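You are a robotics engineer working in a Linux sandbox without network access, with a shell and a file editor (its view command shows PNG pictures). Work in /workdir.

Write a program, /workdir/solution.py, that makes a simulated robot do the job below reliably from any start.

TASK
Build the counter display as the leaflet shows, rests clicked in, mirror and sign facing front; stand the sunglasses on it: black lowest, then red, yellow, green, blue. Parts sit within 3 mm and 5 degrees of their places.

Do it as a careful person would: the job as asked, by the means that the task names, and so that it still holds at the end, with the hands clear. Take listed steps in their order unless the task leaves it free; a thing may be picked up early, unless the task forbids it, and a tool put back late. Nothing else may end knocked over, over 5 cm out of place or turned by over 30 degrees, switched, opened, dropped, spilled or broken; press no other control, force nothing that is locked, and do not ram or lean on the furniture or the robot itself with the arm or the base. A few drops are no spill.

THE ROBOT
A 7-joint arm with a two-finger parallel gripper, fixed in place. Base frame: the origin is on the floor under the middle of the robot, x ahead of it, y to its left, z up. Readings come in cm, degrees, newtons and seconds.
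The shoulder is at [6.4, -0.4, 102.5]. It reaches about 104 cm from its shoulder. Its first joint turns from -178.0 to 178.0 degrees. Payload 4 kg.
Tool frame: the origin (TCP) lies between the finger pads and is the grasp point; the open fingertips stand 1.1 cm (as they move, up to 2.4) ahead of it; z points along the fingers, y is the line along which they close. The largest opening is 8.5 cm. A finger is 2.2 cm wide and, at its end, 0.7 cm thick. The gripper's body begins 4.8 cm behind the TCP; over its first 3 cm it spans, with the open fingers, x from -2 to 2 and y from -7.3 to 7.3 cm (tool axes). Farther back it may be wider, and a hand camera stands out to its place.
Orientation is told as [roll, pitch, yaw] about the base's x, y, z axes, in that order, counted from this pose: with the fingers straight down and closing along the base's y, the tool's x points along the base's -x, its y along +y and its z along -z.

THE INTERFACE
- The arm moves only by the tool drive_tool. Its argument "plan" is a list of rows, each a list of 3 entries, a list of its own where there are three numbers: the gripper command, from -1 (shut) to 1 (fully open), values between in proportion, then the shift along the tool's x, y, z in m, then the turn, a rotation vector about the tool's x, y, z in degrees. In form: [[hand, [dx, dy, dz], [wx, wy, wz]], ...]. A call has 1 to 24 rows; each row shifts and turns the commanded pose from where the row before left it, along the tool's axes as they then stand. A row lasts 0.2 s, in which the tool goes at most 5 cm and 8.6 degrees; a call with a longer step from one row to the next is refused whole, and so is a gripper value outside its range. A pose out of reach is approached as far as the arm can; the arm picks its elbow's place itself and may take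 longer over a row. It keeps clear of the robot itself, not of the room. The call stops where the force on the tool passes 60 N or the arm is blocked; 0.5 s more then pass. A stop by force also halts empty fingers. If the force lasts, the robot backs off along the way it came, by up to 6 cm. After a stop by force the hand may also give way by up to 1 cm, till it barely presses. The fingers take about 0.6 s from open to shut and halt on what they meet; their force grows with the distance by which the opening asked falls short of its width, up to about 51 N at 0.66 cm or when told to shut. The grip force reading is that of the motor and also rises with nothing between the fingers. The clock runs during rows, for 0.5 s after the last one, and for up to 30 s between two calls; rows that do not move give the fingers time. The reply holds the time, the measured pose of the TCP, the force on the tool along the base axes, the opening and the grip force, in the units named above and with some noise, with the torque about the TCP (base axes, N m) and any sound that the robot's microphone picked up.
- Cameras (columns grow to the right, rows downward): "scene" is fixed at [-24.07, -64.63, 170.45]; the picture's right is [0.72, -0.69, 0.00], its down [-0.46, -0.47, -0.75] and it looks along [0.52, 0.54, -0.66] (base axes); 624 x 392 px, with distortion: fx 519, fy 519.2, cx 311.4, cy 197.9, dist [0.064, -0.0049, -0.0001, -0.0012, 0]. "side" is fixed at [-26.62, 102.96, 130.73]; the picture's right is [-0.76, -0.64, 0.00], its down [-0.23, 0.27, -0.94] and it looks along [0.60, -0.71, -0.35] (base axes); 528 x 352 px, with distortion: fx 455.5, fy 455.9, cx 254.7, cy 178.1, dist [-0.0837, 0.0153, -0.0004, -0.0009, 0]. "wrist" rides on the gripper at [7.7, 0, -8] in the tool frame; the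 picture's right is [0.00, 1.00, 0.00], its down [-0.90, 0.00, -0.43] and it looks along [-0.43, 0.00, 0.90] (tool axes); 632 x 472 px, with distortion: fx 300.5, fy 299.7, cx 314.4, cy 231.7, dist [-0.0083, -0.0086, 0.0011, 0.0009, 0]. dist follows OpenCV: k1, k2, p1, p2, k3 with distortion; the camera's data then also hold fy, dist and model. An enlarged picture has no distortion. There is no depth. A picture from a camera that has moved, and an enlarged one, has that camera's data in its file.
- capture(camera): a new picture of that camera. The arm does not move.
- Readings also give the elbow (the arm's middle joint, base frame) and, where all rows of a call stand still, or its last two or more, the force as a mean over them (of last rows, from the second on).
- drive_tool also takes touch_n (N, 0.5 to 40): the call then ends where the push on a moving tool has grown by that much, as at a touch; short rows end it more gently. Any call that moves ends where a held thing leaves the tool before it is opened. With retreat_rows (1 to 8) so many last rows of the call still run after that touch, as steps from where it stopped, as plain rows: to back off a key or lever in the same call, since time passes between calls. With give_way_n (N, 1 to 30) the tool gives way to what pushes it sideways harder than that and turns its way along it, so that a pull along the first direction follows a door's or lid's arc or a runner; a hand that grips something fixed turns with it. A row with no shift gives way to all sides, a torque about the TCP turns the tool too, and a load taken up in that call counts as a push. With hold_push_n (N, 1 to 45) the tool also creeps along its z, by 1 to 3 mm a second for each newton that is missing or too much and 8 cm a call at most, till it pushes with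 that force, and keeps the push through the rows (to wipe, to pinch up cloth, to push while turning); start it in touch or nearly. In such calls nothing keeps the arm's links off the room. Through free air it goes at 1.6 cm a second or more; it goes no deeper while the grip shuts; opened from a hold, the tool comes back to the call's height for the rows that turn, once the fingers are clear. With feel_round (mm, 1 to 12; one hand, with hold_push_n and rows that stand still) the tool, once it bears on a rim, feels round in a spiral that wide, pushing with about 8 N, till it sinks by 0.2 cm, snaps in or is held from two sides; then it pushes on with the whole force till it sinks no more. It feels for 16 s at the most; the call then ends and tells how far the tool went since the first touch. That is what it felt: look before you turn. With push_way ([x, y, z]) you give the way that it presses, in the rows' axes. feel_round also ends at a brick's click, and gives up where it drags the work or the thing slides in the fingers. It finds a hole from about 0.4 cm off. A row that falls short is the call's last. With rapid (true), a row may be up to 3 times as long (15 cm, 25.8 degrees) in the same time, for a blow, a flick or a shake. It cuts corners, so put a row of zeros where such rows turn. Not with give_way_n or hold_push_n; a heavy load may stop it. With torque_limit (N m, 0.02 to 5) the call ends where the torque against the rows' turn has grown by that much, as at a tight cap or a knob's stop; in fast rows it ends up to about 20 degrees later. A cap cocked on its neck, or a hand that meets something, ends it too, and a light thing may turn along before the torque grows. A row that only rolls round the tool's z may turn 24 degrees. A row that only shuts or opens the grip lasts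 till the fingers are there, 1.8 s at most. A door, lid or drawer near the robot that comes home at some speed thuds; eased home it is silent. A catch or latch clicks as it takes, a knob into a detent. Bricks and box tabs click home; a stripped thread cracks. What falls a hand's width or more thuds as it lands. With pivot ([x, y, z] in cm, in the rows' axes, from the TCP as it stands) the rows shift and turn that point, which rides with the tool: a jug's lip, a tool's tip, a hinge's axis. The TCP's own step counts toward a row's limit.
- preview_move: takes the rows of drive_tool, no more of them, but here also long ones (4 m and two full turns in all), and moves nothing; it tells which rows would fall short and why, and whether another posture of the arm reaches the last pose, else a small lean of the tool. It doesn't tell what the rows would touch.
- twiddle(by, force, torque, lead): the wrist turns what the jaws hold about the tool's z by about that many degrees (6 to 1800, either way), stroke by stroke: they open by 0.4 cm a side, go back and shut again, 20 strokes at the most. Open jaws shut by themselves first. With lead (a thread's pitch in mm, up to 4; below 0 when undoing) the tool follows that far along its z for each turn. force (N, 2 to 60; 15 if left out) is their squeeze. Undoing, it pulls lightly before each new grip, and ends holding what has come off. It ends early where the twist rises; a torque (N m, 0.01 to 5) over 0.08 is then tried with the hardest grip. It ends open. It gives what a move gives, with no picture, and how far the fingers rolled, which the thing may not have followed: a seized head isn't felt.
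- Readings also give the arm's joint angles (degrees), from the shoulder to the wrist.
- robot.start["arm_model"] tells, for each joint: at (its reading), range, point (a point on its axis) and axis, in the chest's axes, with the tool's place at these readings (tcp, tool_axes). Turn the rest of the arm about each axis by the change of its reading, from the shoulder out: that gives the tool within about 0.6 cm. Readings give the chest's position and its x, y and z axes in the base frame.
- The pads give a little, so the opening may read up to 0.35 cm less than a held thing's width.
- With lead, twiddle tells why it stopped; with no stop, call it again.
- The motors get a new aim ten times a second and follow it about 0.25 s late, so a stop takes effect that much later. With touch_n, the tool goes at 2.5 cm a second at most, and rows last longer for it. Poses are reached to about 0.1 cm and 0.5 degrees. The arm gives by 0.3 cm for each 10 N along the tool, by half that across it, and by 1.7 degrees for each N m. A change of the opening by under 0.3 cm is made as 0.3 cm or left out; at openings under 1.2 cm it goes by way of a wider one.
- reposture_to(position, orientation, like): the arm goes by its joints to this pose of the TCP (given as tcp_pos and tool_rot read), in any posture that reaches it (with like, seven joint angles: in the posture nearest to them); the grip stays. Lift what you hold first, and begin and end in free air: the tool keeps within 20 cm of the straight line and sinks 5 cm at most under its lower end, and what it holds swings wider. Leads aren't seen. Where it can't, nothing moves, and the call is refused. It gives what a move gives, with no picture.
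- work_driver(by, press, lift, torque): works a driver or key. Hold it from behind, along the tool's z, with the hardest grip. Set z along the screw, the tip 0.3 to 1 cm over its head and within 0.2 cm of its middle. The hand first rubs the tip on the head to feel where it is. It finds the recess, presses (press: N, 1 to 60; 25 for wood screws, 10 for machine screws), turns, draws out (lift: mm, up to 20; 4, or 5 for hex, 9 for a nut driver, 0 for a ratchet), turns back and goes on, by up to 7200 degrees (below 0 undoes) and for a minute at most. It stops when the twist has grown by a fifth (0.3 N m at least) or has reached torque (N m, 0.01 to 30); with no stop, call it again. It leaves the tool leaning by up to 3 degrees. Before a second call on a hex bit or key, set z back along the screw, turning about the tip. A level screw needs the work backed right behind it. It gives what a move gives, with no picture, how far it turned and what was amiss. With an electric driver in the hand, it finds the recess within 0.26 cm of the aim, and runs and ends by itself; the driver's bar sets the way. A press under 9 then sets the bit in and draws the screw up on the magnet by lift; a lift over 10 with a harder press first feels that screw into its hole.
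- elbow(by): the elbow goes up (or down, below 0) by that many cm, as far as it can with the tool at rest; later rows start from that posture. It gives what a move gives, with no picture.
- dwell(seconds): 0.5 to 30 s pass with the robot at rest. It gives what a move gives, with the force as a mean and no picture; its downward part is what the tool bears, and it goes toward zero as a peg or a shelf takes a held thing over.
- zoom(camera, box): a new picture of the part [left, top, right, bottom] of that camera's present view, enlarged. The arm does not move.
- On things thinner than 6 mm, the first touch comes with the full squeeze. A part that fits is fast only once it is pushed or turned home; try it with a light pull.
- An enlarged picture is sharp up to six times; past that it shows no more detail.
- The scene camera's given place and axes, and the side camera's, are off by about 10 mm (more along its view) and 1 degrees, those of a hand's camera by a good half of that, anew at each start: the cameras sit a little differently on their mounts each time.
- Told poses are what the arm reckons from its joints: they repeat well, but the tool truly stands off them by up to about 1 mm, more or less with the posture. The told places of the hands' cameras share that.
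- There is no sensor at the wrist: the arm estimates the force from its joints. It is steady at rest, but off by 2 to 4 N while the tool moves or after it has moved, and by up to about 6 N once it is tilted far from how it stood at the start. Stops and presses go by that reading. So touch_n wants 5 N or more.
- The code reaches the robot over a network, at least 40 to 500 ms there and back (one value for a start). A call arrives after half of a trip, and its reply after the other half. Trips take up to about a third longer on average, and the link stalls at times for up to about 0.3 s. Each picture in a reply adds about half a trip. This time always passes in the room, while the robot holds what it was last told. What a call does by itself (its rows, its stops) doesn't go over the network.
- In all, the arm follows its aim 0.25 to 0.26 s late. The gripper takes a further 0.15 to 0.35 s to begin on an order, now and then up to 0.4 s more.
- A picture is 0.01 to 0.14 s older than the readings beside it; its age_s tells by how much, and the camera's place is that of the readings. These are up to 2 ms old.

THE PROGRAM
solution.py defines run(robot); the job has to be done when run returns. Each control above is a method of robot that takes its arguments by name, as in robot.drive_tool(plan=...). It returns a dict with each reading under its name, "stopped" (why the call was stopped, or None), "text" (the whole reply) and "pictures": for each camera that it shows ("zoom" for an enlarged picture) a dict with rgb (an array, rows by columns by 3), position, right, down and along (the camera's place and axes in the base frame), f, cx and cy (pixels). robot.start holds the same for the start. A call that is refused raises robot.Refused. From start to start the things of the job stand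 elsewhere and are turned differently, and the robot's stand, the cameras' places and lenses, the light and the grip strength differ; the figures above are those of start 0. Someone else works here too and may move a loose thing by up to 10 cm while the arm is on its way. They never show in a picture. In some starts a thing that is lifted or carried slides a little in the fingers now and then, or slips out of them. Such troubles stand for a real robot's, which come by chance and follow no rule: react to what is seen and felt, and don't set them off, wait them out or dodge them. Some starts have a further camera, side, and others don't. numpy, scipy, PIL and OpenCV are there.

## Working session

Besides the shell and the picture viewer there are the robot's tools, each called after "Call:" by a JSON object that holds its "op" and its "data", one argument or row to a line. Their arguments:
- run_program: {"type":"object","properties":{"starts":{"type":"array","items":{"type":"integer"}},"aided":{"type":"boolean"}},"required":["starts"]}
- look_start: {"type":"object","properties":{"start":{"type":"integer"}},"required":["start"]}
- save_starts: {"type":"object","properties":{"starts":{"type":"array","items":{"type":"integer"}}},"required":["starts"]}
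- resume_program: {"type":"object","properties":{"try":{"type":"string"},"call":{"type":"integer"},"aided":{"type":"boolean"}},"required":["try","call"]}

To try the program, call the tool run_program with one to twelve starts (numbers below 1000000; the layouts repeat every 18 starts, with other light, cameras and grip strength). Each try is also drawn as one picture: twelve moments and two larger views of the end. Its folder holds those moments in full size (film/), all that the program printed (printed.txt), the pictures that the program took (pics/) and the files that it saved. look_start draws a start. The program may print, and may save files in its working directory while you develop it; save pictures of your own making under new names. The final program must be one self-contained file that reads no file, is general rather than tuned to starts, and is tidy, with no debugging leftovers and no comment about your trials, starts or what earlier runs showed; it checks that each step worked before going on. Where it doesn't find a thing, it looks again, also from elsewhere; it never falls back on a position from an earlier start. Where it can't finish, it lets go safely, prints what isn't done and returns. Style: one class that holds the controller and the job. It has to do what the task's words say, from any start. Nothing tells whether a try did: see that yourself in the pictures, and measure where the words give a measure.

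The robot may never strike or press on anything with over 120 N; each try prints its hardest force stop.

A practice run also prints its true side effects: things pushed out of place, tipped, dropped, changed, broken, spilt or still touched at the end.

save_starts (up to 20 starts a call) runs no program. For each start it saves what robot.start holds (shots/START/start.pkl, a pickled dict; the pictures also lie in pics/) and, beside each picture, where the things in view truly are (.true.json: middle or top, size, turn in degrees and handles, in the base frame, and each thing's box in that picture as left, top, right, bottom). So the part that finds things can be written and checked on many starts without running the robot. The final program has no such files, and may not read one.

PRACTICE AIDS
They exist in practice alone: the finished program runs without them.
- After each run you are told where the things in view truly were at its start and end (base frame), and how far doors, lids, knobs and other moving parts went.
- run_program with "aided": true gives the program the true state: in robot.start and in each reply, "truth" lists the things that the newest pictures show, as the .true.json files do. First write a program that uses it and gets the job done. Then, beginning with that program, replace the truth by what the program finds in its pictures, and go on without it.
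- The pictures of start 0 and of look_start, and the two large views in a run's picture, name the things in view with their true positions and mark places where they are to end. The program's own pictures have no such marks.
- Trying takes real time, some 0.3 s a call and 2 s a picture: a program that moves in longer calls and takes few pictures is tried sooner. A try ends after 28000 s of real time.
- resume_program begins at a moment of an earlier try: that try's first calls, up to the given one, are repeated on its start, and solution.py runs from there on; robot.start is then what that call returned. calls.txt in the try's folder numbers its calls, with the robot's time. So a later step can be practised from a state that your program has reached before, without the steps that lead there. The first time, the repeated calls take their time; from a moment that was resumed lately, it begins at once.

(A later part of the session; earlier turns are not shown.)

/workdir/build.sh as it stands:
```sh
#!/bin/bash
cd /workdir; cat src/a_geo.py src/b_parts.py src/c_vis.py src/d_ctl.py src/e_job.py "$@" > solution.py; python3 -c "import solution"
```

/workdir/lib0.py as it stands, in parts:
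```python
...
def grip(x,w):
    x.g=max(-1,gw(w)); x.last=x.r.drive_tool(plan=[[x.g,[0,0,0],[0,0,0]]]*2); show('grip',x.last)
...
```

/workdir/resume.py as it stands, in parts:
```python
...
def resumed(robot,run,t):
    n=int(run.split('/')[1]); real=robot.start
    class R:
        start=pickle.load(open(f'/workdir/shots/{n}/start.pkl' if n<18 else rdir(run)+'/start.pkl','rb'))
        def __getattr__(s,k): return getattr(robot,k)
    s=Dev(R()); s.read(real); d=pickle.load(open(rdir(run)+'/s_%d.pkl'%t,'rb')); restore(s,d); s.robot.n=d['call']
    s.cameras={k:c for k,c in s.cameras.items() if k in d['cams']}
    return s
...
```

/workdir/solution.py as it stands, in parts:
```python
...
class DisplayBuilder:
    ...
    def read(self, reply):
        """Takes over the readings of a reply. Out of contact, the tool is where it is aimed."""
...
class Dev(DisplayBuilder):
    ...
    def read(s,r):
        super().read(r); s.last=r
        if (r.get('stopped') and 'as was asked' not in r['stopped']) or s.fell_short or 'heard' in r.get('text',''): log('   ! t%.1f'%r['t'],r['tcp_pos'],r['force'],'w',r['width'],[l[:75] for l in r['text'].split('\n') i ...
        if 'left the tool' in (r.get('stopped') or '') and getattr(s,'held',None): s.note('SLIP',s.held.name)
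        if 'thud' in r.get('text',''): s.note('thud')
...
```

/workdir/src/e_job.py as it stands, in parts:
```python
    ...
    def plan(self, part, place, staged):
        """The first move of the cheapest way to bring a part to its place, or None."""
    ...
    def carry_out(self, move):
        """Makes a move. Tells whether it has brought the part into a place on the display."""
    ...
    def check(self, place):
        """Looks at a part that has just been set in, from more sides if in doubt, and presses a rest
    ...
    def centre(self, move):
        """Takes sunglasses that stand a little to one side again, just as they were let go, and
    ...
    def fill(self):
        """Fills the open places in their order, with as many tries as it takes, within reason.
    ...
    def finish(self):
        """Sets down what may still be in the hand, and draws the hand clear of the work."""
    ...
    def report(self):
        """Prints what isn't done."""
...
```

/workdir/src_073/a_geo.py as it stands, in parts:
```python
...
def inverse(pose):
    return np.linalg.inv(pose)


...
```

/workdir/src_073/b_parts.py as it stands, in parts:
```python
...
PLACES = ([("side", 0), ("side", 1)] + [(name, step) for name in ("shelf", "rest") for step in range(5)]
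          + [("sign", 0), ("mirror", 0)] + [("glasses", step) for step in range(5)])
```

```bash
cd /workdir; cat > e1.py <<'EOF'

@guarded
def run(robot):
    s=resumed(robot,'075/108',721)
    part=[p for p in s.parts if p.colour=='black'][0]
    move=s.plan(part,('glasses',0),False); move.origin=part.pose
    def pick(m):
        s.held,part.pose,s.gripped=part,inverse(move.grip.pose),1.3
        del s.pick
        return True
    s.pick=pick
    if s.carry_out(move) and s.check(move.place): s.centre(move)
    PLACES[:]=PLACES[:-4]
    s.fill(); s.finish(); s.report()
EOF
./build.sh devhook.py resume.py e1.py; rm -f log.txt moves.txt
```

```text
(no output)
```

Call:
{"op": "resume_program", "data": {
  "try": "073_start108",
  "call": 491,
  "aided": true
}}

```text
start 108: the program ran to its end; ended at 742 s after 17 calls; force stops 0; side effects: none; picture: runs/077_start108/film.png
truly, at the start (base frame, cm): stepped side middle [50.1, 21.2, 84.3], turned -90.0 degrees; stepped side middle [50.1, -6.2, 84.3], turned -90.0 degrees; display shelf middle [34.8, 35.5, 75.6], turned -90.0 degrees; black display sunglasses middle [53.1, -17.7, 77.3], turned -90.0 degrees; display shelf middle [40.8, 35.5, 75.6], turned -90.0 degrees; red display sunglasses middle [35.1, -17.7, 77.3], turned -90.0 degrees; display shelf middle [46.8, 35.5, 75.6], turned -90.0 degrees; yellow display sunglasses middle [59.1, -17.7, 77.3], turned -90.0 degrees; display shelf middle [52.8, 35.5, 75.6], turned -90.0 degrees; green display sunglasses middle [41.1, -17.7, 77.3], turned -90.0 degrees; display shelf middle [58.8, 35.5, 75.6], turned -90.0 degrees; blue display sunglasses middle [47.1, -17.7, 77.3], turned -90.0 degrees; display mirror middle [64.8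, -21.0, 80.5], turned -90.0 degrees; name sign middle [64.8, 35.5, 76.7], turned -90.0 degrees; nose rest middle [35.3, -30.5, 77.6], turned -90.0 degrees; nose rest middle [41.3, -30.5, 77.6], turned -90.0 degrees
truly, at the end (base frame, cm): stepped side middle [51.2, 15.7, 84.7], turned -90.0 degrees; stepped side middle [51.2, -0.7, 84.7], turned -90.0 degrees; display shelf middle [50.2, 7.5, 84.4], turned -90.0 degrees; black display sunglasses middle [40.2, 7.5, 81.4], turned -89.0 degrees; display shelf middle [59.8, 7.5, 90.0], turned -90.0 degrees; red display sunglasses middle [35.2, -17.7, 77.3], turned -90.0 degrees; display shelf middle [40.6, 7.5, 78.8], turned -90.0 degrees; yellow display sunglasses middle [59.2, -17.7, 77.3], turned -90.0 degrees; display shelf middle [55.0, 7.5, 87.2], turned -90.0 degrees; green display sunglasses middle [41.2, -17.7, 77.3], turned -90.0 degrees; display shelf middle [45.4, 7.5, 81.6], turned -90.0 degrees; blue display sunglasses middle [47.2, -17.7, 77.3], turned -90.0 degrees; display mirror middle [63.2, 7.5, 95.8], turned -90.0 degrees; name sign middle [37.1, 7.5, 77.1], turned -90.0 degrees; nose rest middle [40.5, 7.5, 80.8], turned -90.0 degrees; nose rest middle [45.3, 7.5, 83.6], turned -90.0 degrees
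notes  real 38
```

```bash
cd /workdir && grep -v "far " runs/077_start108/log.txt | cut -c1-180 | head -60; sed -i "s/^    part=\[p/    del s.cameras['side']\n    part=[p/" e1.py; ./build.sh devhook.py resume.py e1.py; rm -f log.txt moves.txt
```

```text
   v1 t722 c493 q [ 32  18  32 123 -15  39 -80] w 0.43
   disp True 0.70 1065 [0.06 -0.02 0.10 | 0.0 0.0 0.0]
   held True 0.47/0.39 0.34/0.18 323 HUNT 0.61/0.50 [0.39 -0.72 -1.97 | -5.0 3.2 -4.5] TRUE[-0.27  0.17  0.  ] y-94 t4
   v2 t728 c497 q [ 25  14  28 128 -21  35 -67] w 0.43
   disp True 0.74 1000 [-0.02 -0.03 0.03 | 0.0 0.0 -0.0]
   held True 0.57/0.46 0.57/0.46 355  [-0.05 0.01 0.00 | 0.1 0.4 -0.3] TRUE[-0.31  0.17 -0.05] y-89 t2
   lowered left 0.02 F [-1.4  1.1  5.8] lat [ 0.   -0.02]
   v3 t738 c505 q [ 27  10  30 127 -16  39 -71] w 2.88
   disp True 0.73 1227 [0.02 -0.01 0.00 | 0.0 0.0 -0.0]
   seated True 0.63/0.44 811 [0.01 -0.06 0.03 | -0.2 1.8 0.5] TRUE[-0.28  0.15 -0.06] y-89 t3
```

Call:
{"op": "resume_program", "data": {
  "try": "073_start108",
  "call": 491,
  "aided": true
}}

```text
start 108: the program ran to its end; ended at 743 s after 15 calls; force stops 0; side effects: none; picture: runs/078_start108/film.png
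truly, at the start (base frame, cm): stepped side middle [50.1, 21.2, 84.3], turned -90.0 degrees; stepped side middle [50.1, -6.2, 84.3], turned -90.0 degrees; display shelf middle [34.8, 35.5, 75.6], turned -90.0 degrees; black display sunglasses middle [53.1, -17.7, 77.3], turned -90.0 degrees; display shelf middle [40.8, 35.5, 75.6], turned -90.0 degrees; red display sunglasses middle [35.1, -17.7, 77.3], turned -90.0 degrees; display shelf middle [46.8, 35.5, 75.6], turned -90.0 degrees; yellow display sunglasses middle [59.1, -17.7, 77.3], turned -90.0 degrees; display shelf middle [52.8, 35.5, 75.6], turned -90.0 degrees; green display sunglasses middle [41.1, -17.7, 77.3], turned -90.0 degrees; display shelf middle [58.8, 35.5, 75.6], turned -90.0 degrees; blue display sunglasses middle [47.1, -17.7, 77.3], turned -90.0 degrees; display mirror middle [64.8, -21.0, 80.5], turned -90.0 degrees; name sign middle [64.8, 35.5, 76.7], turned -90.0 degrees; nose rest middle [35.3, -30.5, 77.6], turned -90.0 degrees; nose rest middle [41.3, -30.5, 77.6], turned -90.0 degrees
truly, at the end (base frame, cm): stepped side middle [51.2, 15.7, 84.7], turned -90.0 degrees; stepped side middle [51.2, -0.7, 84.7], turned -90.0 degrees; display shelf middle [50.2, 7.5, 84.4], turned -90.0 degrees; black display sunglasses middle [40.1, 7.5, 81.4], turned -91.0 degrees; display shelf middle [59.8, 7.5, 90.0], turned -90.0 degrees; red display sunglasses middle [35.2, -17.7, 77.3], turned -90.0 degrees; display shelf middle [40.6, 7.5, 78.8], turned -90.0 degrees; yellow display sunglasses middle [59.2, -17.7, 77.3], turned -90.0 degrees; display shelf middle [55.0, 7.5, 87.2], turned -90.0 degrees; green display sunglasses middle [41.2, -17.7, 77.3], turned -90.0 degrees; display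 shelf middle [45.4, 7.6, 81.6], turned -90.0 degrees; blue display sunglasses middle [47.2, -17.7, 77.3], turned -90.0 degrees; display mirror middle [63.2, 7.5, 95.8], turned -90.0 degrees; name sign middle [37.1, 7.5, 77.1], turned -90.0 degrees; nose rest middle [40.5, 7.5, 80.8], turned -90.0 degrees; nose rest middle [45.3, 7.6, 83.6], turned -90.0 degrees
notes  real 34
```

```bash
cd /workdir && grep -v "far " runs/078_start108/log.txt | cut -c1-180 | head -70
```

```text
   v1 t722 c493 q [ 32  18  32 123 -15  39 -80] w 0.43
   disp True 0.70 1064 [0.07 -0.02 0.10 | 0.0 0.0 0.0]
   held True 0.50/0.31 0.46/0.37 136 HUNT 0.56/0.48 [0.41 -0.75 -2.39 | -10.8 3.2 -2.2] TRUE[-0.33 -0.07  0.45] y-94 t4
   v2 t726 c496 q [ 16  15  25 128 -31  37 -55] w 0.43
   disp True 0.72 1050 [-0.04 -0.05 0.02 | 0.0 0.0 -0.0]
   held True 0.49/0.36 0.41/0.33 135 HUNT 0.58/0.43 [-0.03 0.01 0.00 | 0.1 0.0 0.1] TRUE[-0.38 -0.11  0.35] y-91 t7
   lowered left 0.03 F [-0.1 -0.3  1.5] lat [0.06 0.02]
   v3 t739 c504 q [ 16  11  27 126 -26  42 -58] w 2.88
   disp True 0.71 1204 [0.02 -0.01 0.01 | 0.0 0.0 -0.0]
   seated True 0.62/0.37 532 [0.06 0.14 0.00 | 1.2 0.6 -1.6] TRUE[-0.36  0.08 -0.05] y-91 t3
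```

```bash
cd /workdir && cat > noside.py <<'EOF'

_withside=run
def run(robot):
    robot.start['pictures'].pop('side',None)
    _withside(robot)
EOF
./build.sh devhook.py noside.py; rm -f log.txt moves.txt; find runs/071* -name 'v*.pkl' -not -path 'runs/071_start101*' -delete; awk 'length>120' src/*.py; rm -rf src_079; cp -r src src_079
```

```text
(no output)
```

Call:
{"op": "run_program", "data": {
  "starts": [115,116,117,118,119,120,121,122,123,124,125,126]
}}

```text
start 115: the program ran to its end; ended at 969 s after 504 calls; force stops 0; side effects: none; picture: runs/079_start115/film.png
truly, at the start (base frame, cm): stepped side middle [45.1, 31.2, 84.3], turned -90.0 degrees; stepped side middle [45.1, 3.8, 84.3], turned -90.0 degrees; display shelf middle [29.5, 47.7, 75.6], turned 89.0 degrees; black display sunglasses middle [48.1, -7.7, 77.3], turned -90.0 degrees; display shelf middle [35.8, 45.5, 75.6], turned -90.0 degrees; red display sunglasses middle [30.1, -7.7, 77.3], turned -90.0 degrees; display shelf middle [41.8, 45.5, 75.6], turned -90.0 degrees; yellow display sunglasses middle [54.1, -7.7, 77.3], turned -90.0 degrees; display shelf middle [49.0, 47.6, 75.6], turned -93.0 degrees; green display sunglasses middle [36.1, -7.7, 77.3], turned -90.0 degrees; display shelf middle [54.9, 46.0, 75.6], turned -89.0 degrees; blue display sunglasses middle [42.1, -7.7, 77.3], turned -90.0 degrees; display mirror middle [59.8, -11.0, 80.5], turned -90.0 degrees; name sign middle [59.8, 45.5, 76.7], turned -90.0 degrees; nose rest middle [30.3, -20.5, 77.6], turned -90.0 degrees; nose rest middle [36.3, -20.5, 77.6], turned -90.0 degrees
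truly, at the end (base frame, cm): stepped side middle [46.1, 25.8, 84.7], turned -91.0 degrees; stepped side middle [45.9, 9.4, 84.7], turned -91.0 degrees; display shelf middle [45.0, 17.6, 84.4], turned -91.0 degrees; black display sunglasses middle [35.0, 17.7, 81.4], turned -90.0 degrees; display shelf middle [40.2, 17.7, 81.6], turned -91.0 degrees; red display sunglasses middle [39.8, 17.7, 84.2], turned -90.0 degrees; display shelf middle [35.4, 17.7, 78.8], turned -91.0 degrees; yellow display sunglasses middle [44.5, 17.5, 87.0], turned -91.0 degrees; display shelf middle [54.5, 17.5, 90.0], turned -91.0 degrees; green display sunglasses middle [49.4, 17.5, 89.8], turned -90.0 degrees; display shelf middle [49.8, 17.5, 87.2], turned -91.0 degrees; blue display sunglasses middle [54.1, 17.6, 92.6], turned -90.0 degrees; display mirror middle [58.0, 17.5, 95.8], turned -91.0 degrees; name sign middle [31.9, 17.8, 77.1], turned -91.0 degrees; nose rest middle [35.3, 17.7, 80.8], turned -91.0 degrees; nose rest middle [40.1, 17.7, 83.6], turned -91.0 degrees
notes  real 1883

start 116: the program ran to its end; ended at 766 s after 480 calls; force stops 0; side effects: none; picture: runs/079_start116/film.png
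truly, at the start (base frame, cm): stepped side middle [60.1, 21.2, 84.3], turned -90.0 degrees; stepped side middle [60.1, -6.2, 84.3], turned -90.0 degrees; display shelf middle [41.9, 34.1, 75.3], turned -89.0 degrees; black display sunglasses middle [63.1, -17.7, 77.3], turned -90.0 degrees; display shelf middle [49.6, 32.8, 75.6], turned 79.0 degrees; red display sunglasses middle [45.1, -17.7, 77.3], turned -90.0 degrees; display shelf middle [56.8, 35.5, 75.6], turned -90.0 degrees; yellow display sunglasses middle [69.1, -17.7, 77.3], turned -90.0 degrees; display shelf middle [62.8, 35.5, 75.6], turned -90.0 degrees; green display sunglasses middle [51.1, -17.7, 77.3], turned -90.0 degrees; display shelf middle [68.8, 35.5, 75.6], turned -90.0 degrees; blue display sunglasses middle [57.1, -17.7, 77.3], turned -90.0 degrees; display mirror middle [74.8, -21.0, 80.5], turned -90.0 degrees; name sign middle [74.8, 35.5, 76.7], turned -90.0 degrees; nose rest middle [45.3, -30.5, 77.6], turned -90.0 degrees; nose rest middle [51.3, -30.5, 77.6], turned -90.0 degrees
truly, at the end (base frame, cm): stepped side middle [61.3, 15.7, 84.7], turned -90.0 degrees; stepped side middle [61.3, -0.7, 84.7], turned -90.0 degrees; display shelf middle [69.9, 7.5, 90.0], turned -90.0 degrees; black display sunglasses middle [50.2, 7.5, 81.4], turned -90.0 degrees; display shelf middle [50.7, 7.5, 78.8], turned -90.0 degrees; red display sunglasses middle [55.2, 7.5, 84.2], turned -90.0 degrees; display shelf middle [55.6, 7.5, 81.6], turned -90.0 degrees; yellow display sunglasses middle [60.0, 7.6, 87.0], turned -90.0 degrees; display shelf middle [60.4, 7.5, 84.4], turned -90.0 degrees; green display sunglasses middle [64.7, 7.5, 89.8], turned -90.0 degrees; display shelf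 middle [65.1, 7.5, 87.2], turned -90.0 degrees; blue display sunglasses middle [69.5, 7.5, 92.6], turned -90.0 degrees; display mirror middle [73.3, 7.5, 95.8], turned -90.0 degrees; name sign middle [47.3, 7.5, 77.1], turned -90.0 degrees; nose rest middle [50.6, 7.5, 80.8], turned -90.0 degrees; nose rest middle [55.5, 7.5, 83.6], turned -90.0 degrees
notes  real 1620

start 117: the program ran to its end; ended at 1010 s after 570 calls; force stops 0; side effects: none; picture: runs/079_start117/film.png
truly, at the start (base frame, cm): stepped side middle [60.1, 26.2, 84.3], turned -90.0 degrees; stepped side middle [60.1, -1.2, 84.3], turned -90.0 degrees; display shelf middle [44.8, 40.5, 75.6], turned -90.0 degrees; black display sunglasses middle [63.1, -12.7, 77.3], turned -90.0 degrees; display shelf middle [50.8, 40.5, 75.6], turned -90.0 degrees; red display sunglasses middle [45.1, -12.7, 77.3], turned -90.0 degrees; display shelf middle [56.0, 38.1, 75.6], turned -87.0 degrees; yellow display sunglasses middle [69.1, -12.7, 77.3], turned -90.0 degrees; display shelf middle [62.8, 40.5, 75.6], turned -90.0 degrees; green display sunglasses middle [51.1, -12.7, 77.3], turned -90.0 degrees; display shelf middle [68.8, 40.5, 75.6], turned -90.0 degrees; blue display sunglasses middle [57.1, -12.7, 77.3], turned -90.0 degrees; display mirror middle [74.8, -16.0, 80.5], turned -90.0 degrees; name sign middle [74.8, 40.5, 76.7], turned -90.0 degrees; nose rest middle [45.3, -25.5, 77.6], turned -90.0 degrees; nose rest middle [51.3, -25.5, 77.6], turned -90.0 degrees
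truly, at the end (base frame, cm): stepped side middle [61.2, 20.7, 84.7], turned -90.0 degrees; stepped side middle [61.2, 4.3, 84.7], turned -90.0 degrees; display shelf middle [50.7, 12.5, 78.8], turned -90.0 degrees; black display sunglasses middle [50.2, 12.4, 81.4], turned -90.0 degrees; display shelf middle [69.9, 12.5, 90.0], turned -90.0 degrees; red display sunglasses middle [55.0, 12.5, 84.2], turned -90.0 degrees; display shelf middle [65.0, 12.5, 87.2], turned -90.0 degrees; yellow display sunglasses middle [59.8, 12.3, 87.0], turned -90.0 degrees; display shelf middle [55.4, 12.5, 81.6], turned -90.0 degrees; green display sunglasses middle [64.6, 12.5, 89.8], turned -89.0 degrees; display shelf middle [60.2, 12.5, 84.4], turned -90.0 degrees; blue display sunglasses middle [69.4, 12.4, 92.6], turned -91.0 degrees; display mirror middle [73.2, 12.4, 95.8], turned -90.0 degrees; name sign middle [47.2, 12.5, 77.1], turned -90.0 degrees; nose rest middle [50.6, 12.5, 80.8], turned -90.0 degrees; nose rest middle [55.3, 12.5, 83.6], turned -90.0 degrees
notes retry mirror t747 | retry mirror t779 real 2105

start 118: the program ran to its end; ended at 841 s after 486 calls; force stops 0; side effects: none; picture: runs/079_start118/film.png
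truly, at the start (base frame, cm): stepped side middle [55.1, 26.2, 84.3], turned -90.0 degrees; stepped side middle [55.1, -1.2, 84.3], turned -90.0 degrees; display shelf middle [38.7, 34.7, 75.6], turned 86.0 degrees; black display sunglasses middle [58.1, -12.7, 77.3], turned -90.0 degrees; display shelf middle [45.8, 40.5, 75.6], turned -90.0 degrees; red display sunglasses middle [40.1, -12.7, 77.3], turned -90.0 degrees; display shelf middle [51.8, 40.5, 75.6], turned -90.0 degrees; yellow display sunglasses middle [64.1, -12.7, 77.3], turned -90.0 degrees; display shelf middle [57.8, 40.5, 75.6], turned -90.0 degrees; green display sunglasses middle [46.1, -12.7, 77.3], turned -90.0 degrees; display shelf middle [63.8, 40.5, 75.6], turned -90.0 degrees; blue display sunglasses middle [52.1, -12.7, 77.3], turned -90.0 degrees; display mirror middle [69.8, -16.0, 80.5], turned -90.0 degrees; name sign middle [69.8, 40.5, 76.7], turned -90.0 degrees; nose rest middle [40.3, -25.5, 77.6], turned -90.0 degrees; nose rest middle [46.3, -25.5, 77.6], turned -90.0 degrees
truly, at the end (base frame, cm): stepped side middle [56.3, 20.7, 84.7], turned -90.0 degrees; stepped side middle [56.3, 4.3, 84.7], turned -90.0 degrees; display shelf middle [60.1, 12.5, 87.2], turned -90.0 degrees; black display sunglasses middle [45.3, 12.4, 81.4], turned -90.0 degrees; display shelf middle [45.7, 12.5, 78.8], turned -90.0 degrees; red display sunglasses middle [50.0, 12.5, 84.2], turned -90.0 degrees; display shelf middle [55.3, 12.5, 84.4], turned -90.0 degrees; yellow display sunglasses middle [54.9, 12.5, 87.0], turned -90.0 degrees; display shelf middle [50.5, 12.5, 81.6], turned -90.0 degrees; green display sunglasses middle [59.7, 12.5, 89.8], turned -89.0 degrees; display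 shelf middle [64.9, 12.5, 90.0], turned -90.0 degrees; blue display sunglasses middle [64.4, 12.6, 92.6], turned -89.0 degrees; display mirror middle [68.3, 12.5, 95.8], turned -90.0 degrees; name sign middle [42.2, 12.5, 77.1], turned -90.0 degrees; nose rest middle [45.6, 12.5, 80.8], turned -90.0 degrees; nose rest middle [50.4, 12.5, 83.6], turned -90.0 degrees
notes  real 1691

start 119: the program ran to its end; ended at 791 s after 505 calls; force stops 0; side effects: none; picture: runs/079_start119/film.png
truly, at the start (base frame, cm): stepped side middle [50.1, 16.2, 84.3], turned -90.0 degrees; stepped side middle [50.1, -11.2, 84.3], turned -90.0 degrees; display shelf middle [34.8, 30.5, 75.6], turned -90.0 degrees; black display sunglasses middle [53.1, -22.7, 77.3], turned -90.0 degrees; display shelf middle [40.8, 30.5, 75.6], turned -90.0 degrees; red display sunglasses middle [35.1, -22.7, 77.3], turned -90.0 degrees; display shelf middle [46.8, 30.5, 75.6], turned -90.0 degrees; yellow display sunglasses middle [59.1, -22.7, 77.3], turned -90.0 degrees; display shelf middle [52.8, 30.5, 75.6], turned -90.0 degrees; green display sunglasses middle [41.1, -22.7, 77.3], turned -90.0 degrees; display shelf middle [58.2, 36.5, 75.6], turned 91.0 degrees; blue display sunglasses middle [47.1, -22.7, 77.3], turned -90.0 degrees; display mirror middle [64.8, -26.0, 80.5], turned -90.0 degrees; name sign middle [64.8, 30.5, 76.7], turned -90.0 degrees; nose rest middle [37.5, -37.4, 75.9], turned -71.0 degrees; nose rest middle [41.3, -35.5, 77.6], turned -90.0 degrees
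truly, at the end (base frame, cm): stepped side middle [51.2, 10.7, 84.7], turned -90.0 degrees; stepped side middle [51.2, -5.7, 84.7], turned -90.0 degrees; display shelf middle [55.0, 2.5, 87.2], turned -90.0 degrees; black display sunglasses middle [40.2, 2.3, 81.4], turned -91.0 degrees; display shelf middle [59.8, 2.5, 90.0], turned -90.0 degrees; red display sunglasses middle [45.0, 2.5, 84.2], turned -89.0 degrees; display shelf middle [40.6, 2.5, 78.8], turned -90.0 degrees; yellow display sunglasses middle [49.8, 2.4, 87.0], turned -91.0 degrees; display shelf middle [50.2, 2.5, 84.4], turned -90.0 degrees; green display sunglasses middle [54.6, 2.5, 89.8], turned -90.0 degrees; display shelf middle [45.4, 2.5, 81.6], turned -90.0 degrees; blue display sunglasses middle [59.4, 2.6, 92.6], turned -89.0 degrees; display mirror middle [63.2, 2.5, 95.8], turned -90.0 degrees; name sign middle [37.1, 2.5, 77.1], turned -90.0 degrees; nose rest middle [59.7, 2.5, 92.0], turned -90.0 degrees; nose rest middle [54.9, 2.5, 89.2], turned -90.0 degrees
notes  real 1483

start 120: the program ran to its end; ended at 868 s after 505 calls; force stops 0; side effects: none; picture: runs/079_start120/film.png
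truly, at the start (base frame, cm): stepped side middle [50.1, 16.2, 84.3], turned -90.0 degrees; stepped side middle [50.1, -11.2, 84.3], turned -90.0 degrees; display shelf middle [34.8, 30.5, 75.6], turned -90.0 degrees; black display sunglasses middle [53.1, -22.7, 77.3], turned -90.0 degrees; display shelf middle [40.8, 30.5, 75.6], turned -90.0 degrees; red display sunglasses middle [35.1, -22.7, 77.3], turned -90.0 degrees; display shelf middle [46.8, 30.5, 75.6], turned -90.0 degrees; yellow display sunglasses middle [59.1, -22.7, 77.3], turned -90.0 degrees; display shelf middle [52.8, 30.5, 75.6], turned -90.0 degrees; green display sunglasses middle [41.1, -22.7, 77.3], turned -90.0 degrees; display shelf middle [58.8, 30.5, 75.6], turned -90.0 degrees; blue display sunglasses middle [47.1, -22.7, 77.3], turned -90.0 degrees; display mirror middle [64.8, -26.0, 80.5], turned -90.0 degrees; name sign middle [64.8, 30.5, 76.7], turned -90.0 degrees; nose rest middle [35.3, -35.5, 77.6], turned -90.0 degrees; nose rest middle [41.3, -35.5, 77.6], turned -90.0 degrees
truly, at the end (base frame, cm): stepped side middle [51.2, 10.7, 84.7], turned -90.0 degrees; stepped side middle [51.2, -5.7, 84.7], turned -90.0 degrees; display shelf middle [40.7, 2.5, 78.8], turned -90.0 degrees; black display sunglasses middle [40.2, 2.5, 81.4], turned -90.0 degrees; display shelf middle [50.3, 2.5, 84.4], turned -90.0 degrees; red display sunglasses middle [45.0, 2.5, 84.2], turned -89.0 degrees; display shelf middle [45.4, 2.5, 81.6], turned -90.0 degrees; yellow display sunglasses middle [49.8, 2.4, 87.0], turned -90.0 degrees; display shelf middle [55.0, 2.5, 87.2], turned -90.0 degrees; green display sunglasses middle [54.6, 2.4, 89.8], turned -89.0 degrees; display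 shelf middle [59.8, 2.4, 90.0], turned -90.0 degrees; blue display sunglasses middle [59.4, 2.5, 92.6], turned -89.0 degrees; display mirror middle [63.2, 2.5, 95.8], turned -90.0 degrees; name sign middle [37.1, 2.5, 77.1], turned -90.0 degrees; nose rest middle [40.6, 2.5, 80.8], turned -90.0 degrees; nose rest middle [45.3, 2.5, 83.6], turned -90.0 degrees
notes unseated side 1 False t166 | SLIP shelf t211 | thud t211 real 1535

start 121: the program ran to its end; ended at 934 s after 555 calls; force stops 0; side effects: none; picture: runs/079_start121/film.png
truly, at the start (base frame, cm): stepped side middle [65.1, 21.2, 84.3], turned -90.0 degrees; stepped side middle [65.1, -6.2, 84.3], turned -90.0 degrees; display shelf middle [49.8, 35.5, 75.6], turned -90.0 degrees; black display sunglasses middle [68.1, -17.7, 77.3], turned -90.0 degrees; display shelf middle [55.8, 35.5, 75.6], turned -90.0 degrees; red display sunglasses middle [50.1, -17.7, 77.3], turned -90.0 degrees; display shelf middle [60.9, 32.3, 75.6], turned -87.0 degrees; yellow display sunglasses middle [74.1, -17.7, 77.3], turned -90.0 degrees; display shelf middle [67.8, 35.5, 75.6], turned -90.0 degrees; green display sunglasses middle [56.1, -17.7, 77.3], turned -90.0 degrees; display shelf middle [73.8, 35.5, 75.6], turned -90.0 degrees; blue display sunglasses middle [62.1, -17.7, 77.3], turned -90.0 degrees; display mirror middle [79.8, -21.0, 80.5], turned -90.0 degrees; name sign middle [79.8, 35.5, 76.7], turned -90.0 degrees; nose rest middle [50.3, -30.5, 77.6], turned -90.0 degrees; nose rest middle [56.3, -30.5, 77.6], turned -90.0 degrees
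truly, at the end (base frame, cm): stepped side middle [66.2, 15.7, 84.7], turned -90.0 degrees; stepped side middle [66.2, -0.7, 84.7], turned -90.0 degrees; display shelf middle [55.7, 7.5, 78.8], turned -90.0 degrees; black display sunglasses middle [55.3, 7.6, 81.4], turned -90.0 degrees; display shelf middle [70.1, 7.6, 87.2], turned -90.0 degrees; red display sunglasses middle [60.0, 7.6, 84.2], turned -89.0 degrees; display shelf middle [65.2, 7.5, 84.4], turned -90.0 degrees; yellow display sunglasses middle [64.8, 7.5, 87.0], turned -89.0 degrees; display shelf middle [60.5, 7.6, 81.6], turned -90.0 degrees; green display sunglasses middle [69.6, 7.6, 89.8], turned -90.0 degrees; display shelf middle [74.9, 7.6, 90.0], turned -90.0 degrees; blue display sunglasses middle [74.4, 7.4, 92.6], turned -90.0 degrees; display mirror middle [78.2, 7.5, 95.8], turned -90.0 degrees; name sign middle [52.2, 7.5, 77.1], turned -90.0 degrees; nose rest middle [55.6, 7.5, 80.8], turned -90.0 degrees; nose rest middle [60.4, 7.6, 83.6], turned -90.0 degrees
notes SLIP side t100 | SLIP shelf t277 real 1750

start 122: the program ran to its end; ended at 866 s after 575 calls; force stops 0; side effects: none; picture: runs/079_start122/film.png
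truly, at the start (base frame, cm): stepped side middle [50.1, 26.2, 84.3], turned -90.0 degrees; stepped side middle [50.1, -1.2, 84.3], turned -90.0 degrees; display shelf middle [34.8, 40.5, 75.6], turned -90.0 degrees; black display sunglasses middle [53.1, -12.7, 77.3], turned -90.0 degrees; display shelf middle [40.8, 40.5, 75.6], turned -90.0 degrees; red display sunglasses middle [35.1, -12.7, 77.3], turned -90.0 degrees; display shelf middle [46.8, 40.5, 75.6], turned -90.0 degrees; yellow display sunglasses middle [59.1, -12.7, 77.3], turned -90.0 degrees; display shelf middle [52.8, 40.5, 75.6], turned -90.0 degrees; green display sunglasses middle [41.1, -12.7, 77.3], turned -90.0 degrees; display shelf middle [58.8, 40.5, 75.6], turned -90.0 degrees; blue display sunglasses middle [47.1, -12.7, 77.3], turned -90.0 degrees; display mirror middle [64.8, -16.0, 80.5], turned -90.0 degrees; name sign middle [64.8, 40.5, 76.7], turned -90.0 degrees; nose rest middle [37.1, -23.5, 75.9], turned 20.0 degrees; nose rest middle [41.3, -25.5, 77.6], turned -90.0 degrees
truly, at the end (base frame, cm): stepped side middle [51.1, 20.7, 84.7], turned -90.0 degrees; stepped side middle [51.1, 4.3, 84.7], turned -90.0 degrees; display shelf middle [40.6, 12.6, 78.8], turned -90.0 degrees; black display sunglasses middle [40.1, 12.6, 81.4], turned -90.0 degrees; display shelf middle [55.0, 12.6, 87.2], turned -90.0 degrees; red display sunglasses middle [44.9, 12.5, 84.2], turned -89.0 degrees; display shelf middle [45.4, 12.5, 81.6], turned -90.0 degrees; yellow display sunglasses middle [49.8, 12.6, 87.0], turned -90.0 degrees; display shelf middle [59.8, 12.6, 90.0], turned -90.0 degrees; green display sunglasses middle [54.5, 12.5, 89.8], turned -89.0 degrees; display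 shelf middle [50.2, 12.5, 84.4], turned -90.0 degrees; blue display sunglasses middle [59.3, 12.6, 92.6], turned -89.0 degrees; display mirror middle [63.1, 12.5, 95.8], turned -90.0 degrees; name sign middle [37.0, 12.5, 77.1], turned -90.0 degrees; nose rest middle [59.7, 12.6, 92.0], turned -90.0 degrees; nose rest middle [40.5, 12.6, 80.8], turned -90.0 degrees
notes SLIP shelf t275 | SLIP shelf t305 | retry mirror t674 real 1606

start 123: the program ran to its end; ended at 1198 s after 584 calls; force stops 0; side effects: none; picture: runs/079_start123/film.png
truly, at the start (base frame, cm): stepped side middle [55.1, 26.2, 84.3], turned -90.0 degrees; stepped side middle [55.1, -1.2, 84.3], turned -90.0 degrees; display shelf middle [39.8, 40.5, 75.6], turned -90.0 degrees; black display sunglasses middle [58.1, -12.7, 77.3], turned -90.0 degrees; display shelf middle [45.8, 40.5, 75.6], turned -90.0 degrees; red display sunglasses middle [40.1, -12.7, 77.3], turned -90.0 degrees; display shelf middle [51.8, 40.5, 75.6], turned -90.0 degrees; yellow display sunglasses middle [64.1, -12.7, 77.3], turned -90.0 degrees; display shelf middle [57.8, 40.5, 75.6], turned -90.0 degrees; green display sunglasses middle [46.1, -12.7, 77.3], turned -90.0 degrees; display shelf middle [63.8, 40.5, 75.6], turned -90.0 degrees; blue display sunglasses middle [52.1, -12.7, 77.3], turned -90.0 degrees; display mirror middle [69.8, -16.0, 80.5], turned -90.0 degrees; name sign middle [69.8, 40.5, 76.7], turned -90.0 degrees; nose rest middle [40.3, -25.5, 77.6], turned -90.0 degrees; nose rest middle [45.1, -23.2, 75.9], turned -49.0 degrees
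truly, at the end (base frame, cm): stepped side middle [56.2, 20.8, 84.7], turned -90.0 degrees; stepped side middle [56.2, 4.4, 84.7], turned -90.0 degrees; display shelf middle [55.2, 12.6, 84.4], turned -90.0 degrees; black display sunglasses middle [45.2, 12.6, 81.4], turned -90.0 degrees; display shelf middle [64.8, 12.6, 90.0], turned -90.0 degrees; red display sunglasses middle [50.0, 12.8, 84.2], turned -90.0 degrees; display shelf middle [45.6, 12.6, 78.8], turned -90.0 degrees; yellow display sunglasses middle [54.8, 12.7, 87.0], turned -90.0 degrees; display shelf middle [60.0, 12.6, 87.2], turned -90.0 degrees; green display sunglasses middle [59.7, 12.7, 89.8], turned -90.0 degrees; display shelf middle [50.4, 12.6, 81.6], turned -90.0 degrees; blue display sunglasses middle [64.4, 12.7, 92.6], turned -89.0 degrees; display mirror middle [68.2, 12.6, 95.8], turned -90.0 degrees; name sign middle [42.1, 12.6, 77.1], turned -90.0 degrees; nose rest middle [45.5, 12.6, 80.8], turned -90.0 degrees; nose rest middle [59.9, 12.6, 89.2], turned -90.0 degrees
notes unseated glasses 0 False t1190 real 1981

start 124: the program ran to its end; ended at 729 s after 487 calls; force stops 0; side effects: none; picture: runs/079_start124/film.png
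truly, at the start (base frame, cm): stepped side middle [60.1, 26.2, 84.3], turned -90.0 degrees; stepped side middle [60.1, -1.2, 84.3], turned -90.0 degrees; display shelf middle [44.8, 40.5, 75.6], turned -90.0 degrees; black display sunglasses middle [63.1, -12.7, 77.3], turned -90.0 degrees; display shelf middle [50.8, 40.5, 75.6], turned -90.0 degrees; red display sunglasses middle [45.1, -12.7, 77.3], turned -90.0 degrees; display shelf middle [56.8, 40.5, 75.6], turned -90.0 degrees; yellow display sunglasses middle [69.1, -12.7, 77.3], turned -90.0 degrees; display shelf middle [62.8, 40.5, 75.6], turned -90.0 degrees; green display sunglasses middle [51.1, -12.7, 77.3], turned -90.0 degrees; display shelf middle [68.8, 40.5, 75.6], turned -90.0 degrees; blue display sunglasses middle [57.1, -12.7, 77.3], turned -90.0 degrees; display mirror middle [74.8, -16.0, 80.5], turned -90.0 degrees; name sign middle [74.8, 40.5, 76.7], turned -90.0 degrees; nose rest middle [45.3, -25.5, 77.6], turned -90.0 degrees; nose rest middle [51.3, -25.5, 77.6], turned -90.0 degrees
truly, at the end (base frame, cm): stepped side middle [61.2, 20.8, 84.7], turned -90.0 degrees; stepped side middle [61.2, 4.4, 84.7], turned -90.0 degrees; display shelf middle [55.5, 12.6, 81.6], turned -90.0 degrees; black display sunglasses middle [50.2, 12.5, 81.4], turned -90.0 degrees; display shelf middle [60.2, 12.5, 84.4], turned -90.0 degrees; red display sunglasses middle [55.0, 12.6, 84.2], turned -90.0 degrees; display shelf middle [50.7, 12.6, 78.8], turned -90.0 degrees; yellow display sunglasses middle [59.8, 12.6, 87.0], turned -90.0 degrees; display shelf middle [65.0, 12.5, 87.2], turned -90.0 degrees; green display sunglasses middle [64.6, 12.6, 89.8], turned -89.0 degrees; display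 shelf middle [69.8, 12.6, 90.0], turned -90.0 degrees; blue display sunglasses middle [69.4, 12.5, 92.6], turned -90.0 degrees; display mirror middle [73.3, 12.6, 95.8], turned -90.0 degrees; name sign middle [47.1, 12.5, 77.1], turned -90.0 degrees; nose rest middle [50.6, 12.6, 80.8], turned -90.0 degrees; nose rest middle [55.4, 12.6, 83.6], turned -90.0 degrees
notes  real 1494

start 125: the program ran to its end; ended at 925 s after 554 calls; force stops 0; side effects: none; picture: runs/079_start125/film.png
truly, at the start (base frame, cm): stepped side middle [60.1, 31.2, 84.3], turned -90.0 degrees; stepped side middle [60.1, 3.8, 84.3], turned -90.0 degrees; display shelf middle [44.8, 45.5, 75.6], turned -90.0 degrees; black display sunglasses middle [63.1, -7.7, 77.3], turned -90.0 degrees; display shelf middle [50.8, 45.5, 75.6], turned -90.0 degrees; red display sunglasses middle [45.1, -7.7, 77.3], turned -90.0 degrees; display shelf middle [56.8, 45.5, 75.6], turned -90.0 degrees; yellow display sunglasses middle [69.1, -7.7, 77.3], turned -90.0 degrees; display shelf middle [62.8, 45.5, 75.6], turned -90.0 degrees; green display sunglasses middle [51.1, -7.7, 77.3], turned -90.0 degrees; display shelf middle [68.8, 45.5, 75.6], turned -90.0 degrees; blue display sunglasses middle [57.1, -7.7, 77.3], turned -90.0 degrees; display mirror middle [74.8, -11.0, 80.5], turned -90.0 degrees; name sign middle [74.8, 45.5, 76.7], turned -90.0 degrees; nose rest middle [45.3, -20.5, 77.6], turned -90.0 degrees; nose rest middle [51.3, -20.5, 77.6], turned -90.0 degrees
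truly, at the end (base frame, cm): stepped side middle [61.1, 25.5, 84.7], turned -89.0 degrees; stepped side middle [61.3, 9.1, 84.7], turned -89.0 degrees; display shelf middle [50.6, 17.2, 78.8], turned -89.0 degrees; black display sunglasses middle [50.2, 17.2, 81.4], turned -89.0 degrees; display shelf middle [55.4, 17.3, 81.6], turned -89.0 degrees; red display sunglasses middle [55.0, 17.3, 84.2], turned -89.0 degrees; display shelf middle [60.2, 17.3, 84.4], turned -89.0 degrees; yellow display sunglasses middle [59.8, 17.3, 87.0], turned -89.0 degrees; display shelf middle [65.0, 17.3, 87.2], turned -89.0 degrees; green display sunglasses middle [64.6, 17.4, 89.8], turned -89.0 degrees; display shelf middle [69.8, 17.4, 90.0], turned -89.0 degrees; blue display sunglasses middle [69.4, 17.4, 92.6], turned -89.0 degrees; display mirror middle [73.2, 17.4, 95.8], turned -89.0 degrees; name sign middle [47.1, 17.2, 77.1], turned -89.0 degrees; nose rest middle [50.5, 17.2, 80.8], turned -89.0 degrees; nose rest middle [55.3, 17.3, 83.6], turned -90.0 degrees
notes nopick shelf t211 real 1736

start 126: the program ran to its end; ended at 865 s after 468 calls; force stops 0; side effects: none; picture: runs/079_start126/film.png
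truly, at the start (base frame, cm): stepped side middle [50.1, 21.2, 84.3], turned -90.0 degrees; stepped side middle [50.1, -6.2, 84.3], turned -90.0 degrees; display shelf middle [34.8, 35.5, 75.6], turned -90.0 degrees; black display sunglasses middle [53.1, -17.7, 77.3], turned -90.0 degrees; display shelf middle [40.8, 35.5, 75.6], turned -90.0 degrees; red display sunglasses middle [35.1, -17.7, 77.3], turned -90.0 degrees; display shelf middle [46.8, 35.5, 75.6], turned -90.0 degrees; yellow display sunglasses middle [59.1, -17.7, 77.3], turned -90.0 degrees; display shelf middle [52.8, 35.5, 75.6], turned -90.0 degrees; green display sunglasses middle [41.1, -17.7, 77.3], turned -90.0 degrees; display shelf middle [58.8, 35.5, 75.6], turned -90.0 degrees; blue display sunglasses middle [47.1, -17.7, 77.3], turned -90.0 degrees; display mirror middle [64.8, -21.0, 80.5], turned -90.0 degrees; name sign middle [64.8, 35.5, 76.7], turned -90.0 degrees; nose rest middle [35.3, -30.5, 77.6], turned -90.0 degrees; nose rest middle [41.3, -30.5, 77.6], turned -90.0 degrees
truly, at the end (base frame, cm): stepped side middle [51.4, 15.8, 84.7], turned -90.0 degrees; stepped side middle [51.4, -0.6, 84.7], turned -90.0 degrees; display shelf middle [40.8, 7.6, 78.8], turned -90.0 degrees; black display sunglasses middle [40.3, 7.6, 81.4], turned -90.0 degrees; display shelf middle [55.2, 7.6, 87.2], turned -90.0 degrees; red display sunglasses middle [45.2, 7.6, 84.2], turned -89.0 degrees; display shelf middle [45.6, 7.6, 81.6], turned -90.0 degrees; yellow display sunglasses middle [49.9, 7.7, 87.0], turned -90.0 degrees; display shelf middle [60.0, 7.6, 90.0], turned -90.0 degrees; green display sunglasses middle [54.8, 7.6, 89.8], turned -89.0 degrees; display shelf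 middle [50.4, 7.6, 84.4], turned -90.0 degrees; blue display sunglasses middle [59.5, 7.6, 92.6], turned -89.0 degrees; display mirror middle [63.4, 7.6, 95.8], turned -90.0 degrees; name sign middle [37.3, 7.6, 77.1], turned -90.0 degrees; nose rest middle [40.7, 7.6, 80.8], turned -90.0 degrees; nose rest middle [45.5, 7.6, 83.6], turned -90.0 degrees
notes  real 1711
```

```bash
cd /workdir && cat build.sh && ./build.sh && rm -f log.txt moves.txt && awk 'length>120' solution.py | wc -l && wc -l solution.py && tail -30 solution.py && python -c "import ast;ast.parse(open('solution.py').read())" && grep -n "open(\|truth\|pickle\|imwrite\|\.save" solution.py
```

```text
#!/bin/bash
cd /workdir; cat src/a_geo.py src/b_parts.py src/c_vis.py src/d_ctl.py src/e_job.py "$@" > solution.py; python3 -c "import solution"
0
2234 solution.py
            self.inspect()
            if not self.open_places():
                return

    def finish(self):
        """Sets down what may still be in the hand, and draws the hand clear of the work."""
        if self.held:
            self.lift(self.tray.pose[2, 3] - self.tool[2, 3], pace=0.5, touch_n=7)
            self.release(self.width + 0.85)
            self.withdraw()
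        if self.tray.pose is not None:
            self.travel(self.eased(self.tray.pose @ shift(-8, 0, 40) @ turn("z", attitude(self.aim)[1]) @ DOWN))

    def report(self):
        """Prints what isn't done."""
        for name, number in self.open_places():
            print(f"Not in place: {name} {number + 1}")
        for (name, number), part in self.built.items():
            if name == "rest" and not part.clicked:
                print(f"Not clicked in: rest {number + 1}")


def run(robot):
    builder = DisplayBuilder(robot)
    try:
        builder.build()
    except robot.Refused as refusal:
        print("The robot refused a move:", refusal)
    builder.finish()
    builder.report()
```

```bash
cd /workdir && diff -r src src_079 && echo same; diff solution.py solution_073.py | head -200
```

```text
same
727c727
<     """Many fits that begin anywhere within the prior's play round a pose."""
---
>     """The best of many fits that begin anywhere within the prior's play round a pose."""
729c729
<     return [fit(views, [shape], pose @ twist(draw), prior, solids, 0.8) for draw in draws]
---
>     return best_of(fit(views, [shape], pose @ twist(draw), prior, solids, 0.8) for draw in draws)
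983c983
<         self.held, self.gripped = None, self.width
---
>         self.held = None
1628,1632d1627
<     def pinched(self, pose):
<         """Tells whether the held part, at this pose, would lie against both pads."""
<         pads = (self.tool @ hand_boxes(self.width))[[0, 2], None]
<         return np.abs(clearance(pads, pose @ self.held.shape.solids)).max() < 0.3
< 
1634,1635c1629
<         """Fits the held part to the pictures: it may have slid along the pads or turned between them.
<         If it shows badly, or the opening has changed, it is looked for lower down, too."""
---
>         """Fits the held part to the pictures: it may have slid along the pads or turned between them."""
1637c1631
<         give, shifted = 3 if part.name == "glasses" else 1, abs(self.width - self.gripped) > 0.25
---
>         give = 3 if part.name == "glasses" else 1
1639,1640c1633,1634
<             stiffness((slide, 0.06 * rock, slide / 2, 0.7 * rock, twisting, 0.7 * rock), inverse(part.pose))
<             for slide, twisting, rock in ((0.07, 1, give), (0.6, 5, give), (0.9, 7, give ** 2)))
---
>             stiffness((slide, 0.06 * give, slide / 2, 0.7 * give, twisting, 0.7 * give), inverse(part.pose))
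>             for slide, twisting in ((0.07, 1), (0.6, 5), (1.5, 10)))
1645,1649c1639,1641
<         if found.support < 0.5 or shifted:
<             finds = [far for drop in (0, 0.8, 1.6, 2.4)
<                      for far in hunt(views, part.shape, shift(0, 0, -drop) @ pose, wide, solids, 10)]
<             far = best_of([far for far in finds if self.pinched(far.pose)] or [found])
<             if shifted or far.support > found.support + 0.12 and self.borne_out(part, far, 0.5):
---
>         if found.support < 0.4:
>             far = hunt(views, part.shape, pose, wide, solids)
>             if far.support > found.support + 0.15 and self.borne_out(part, far, 0.5):
1651c1643
<         if found.support < (0.42 if part.name == "glasses" else 0.3) or found.count < 20:
---
>         if found.support < 0.3 or found.count < 20:
1654d1645
<         self.gripped = self.width
1893c1884
<         part.place, self.gripped = None, self.width
---
>         part.place = None
1917,1925d1907
<     def watch(self, move, margin):
<         """Looks at the held part and its goal. Tells whether the part is in the hand as it was taken to be."""
<         part, expected = move.part, move.part.pose
<         views = [self.look_at(part, self.pose_of(part), self.goal_of(move), margin=margin)]
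<         if move.place:
<             self.track_display(views[0], self.hosts(move.place), part)
<         views += self.far_views(part, self.pose_of(part), self.goal_of(move))
<         return self.track_held(views) and alike(expected, part.pose, 0.5, 5)
< 
1927a1910
>         part = move.part
1929c1912
<             goal = self.eased(self.carry_pose(move, move.part.kind.entry + height))
---
>             goal = self.eased(self.carry_pose(move, part.kind.entry + height))
1932,1933c1915,1919
<             steady = self.watch(move, 2 + height)
<         return steady
---
>             views = [self.look_at(part, self.pose_of(part), self.goal_of(move), margin=2 + height)]
>             if move.place:
>                 self.track_display(views[0], self.hosts(move.place), part)
>             seen = self.track_held(views + self.far_views(part, self.pose_of(part), self.goal_of(move)))
>         return seen
1947,1949c1933,1934
<         """Lowers the part until it bears on something, and feels for its seat if it is not in it yet;
<         sunglasses can tip between the pads under that push. Tells whether it is in, and gives the
<         force in free air."""
---
>         """Lowers the part until it bears on something, and feels for its seat if it is not in it yet.
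>         Tells whether it is in, and gives the force in free air."""
1954,1955d1938
<             if move.part.name == "glasses" and not self.watch(move, 2):
<                 return False, free
2117,2118c2100,2101
<             finds += hunt(views, part.shape, seat, level_stiffness((0.8, 0.8, 0.8, 5, 12, 5), part.shape, seat),
<                           self.solids(part))
---
>             finds.append(hunt(views, part.shape, seat, level_stiffness((0.8, 0.8, 0.8, 5, 12, 5), part.shape, seat),
>                               self.solids(part)))
```

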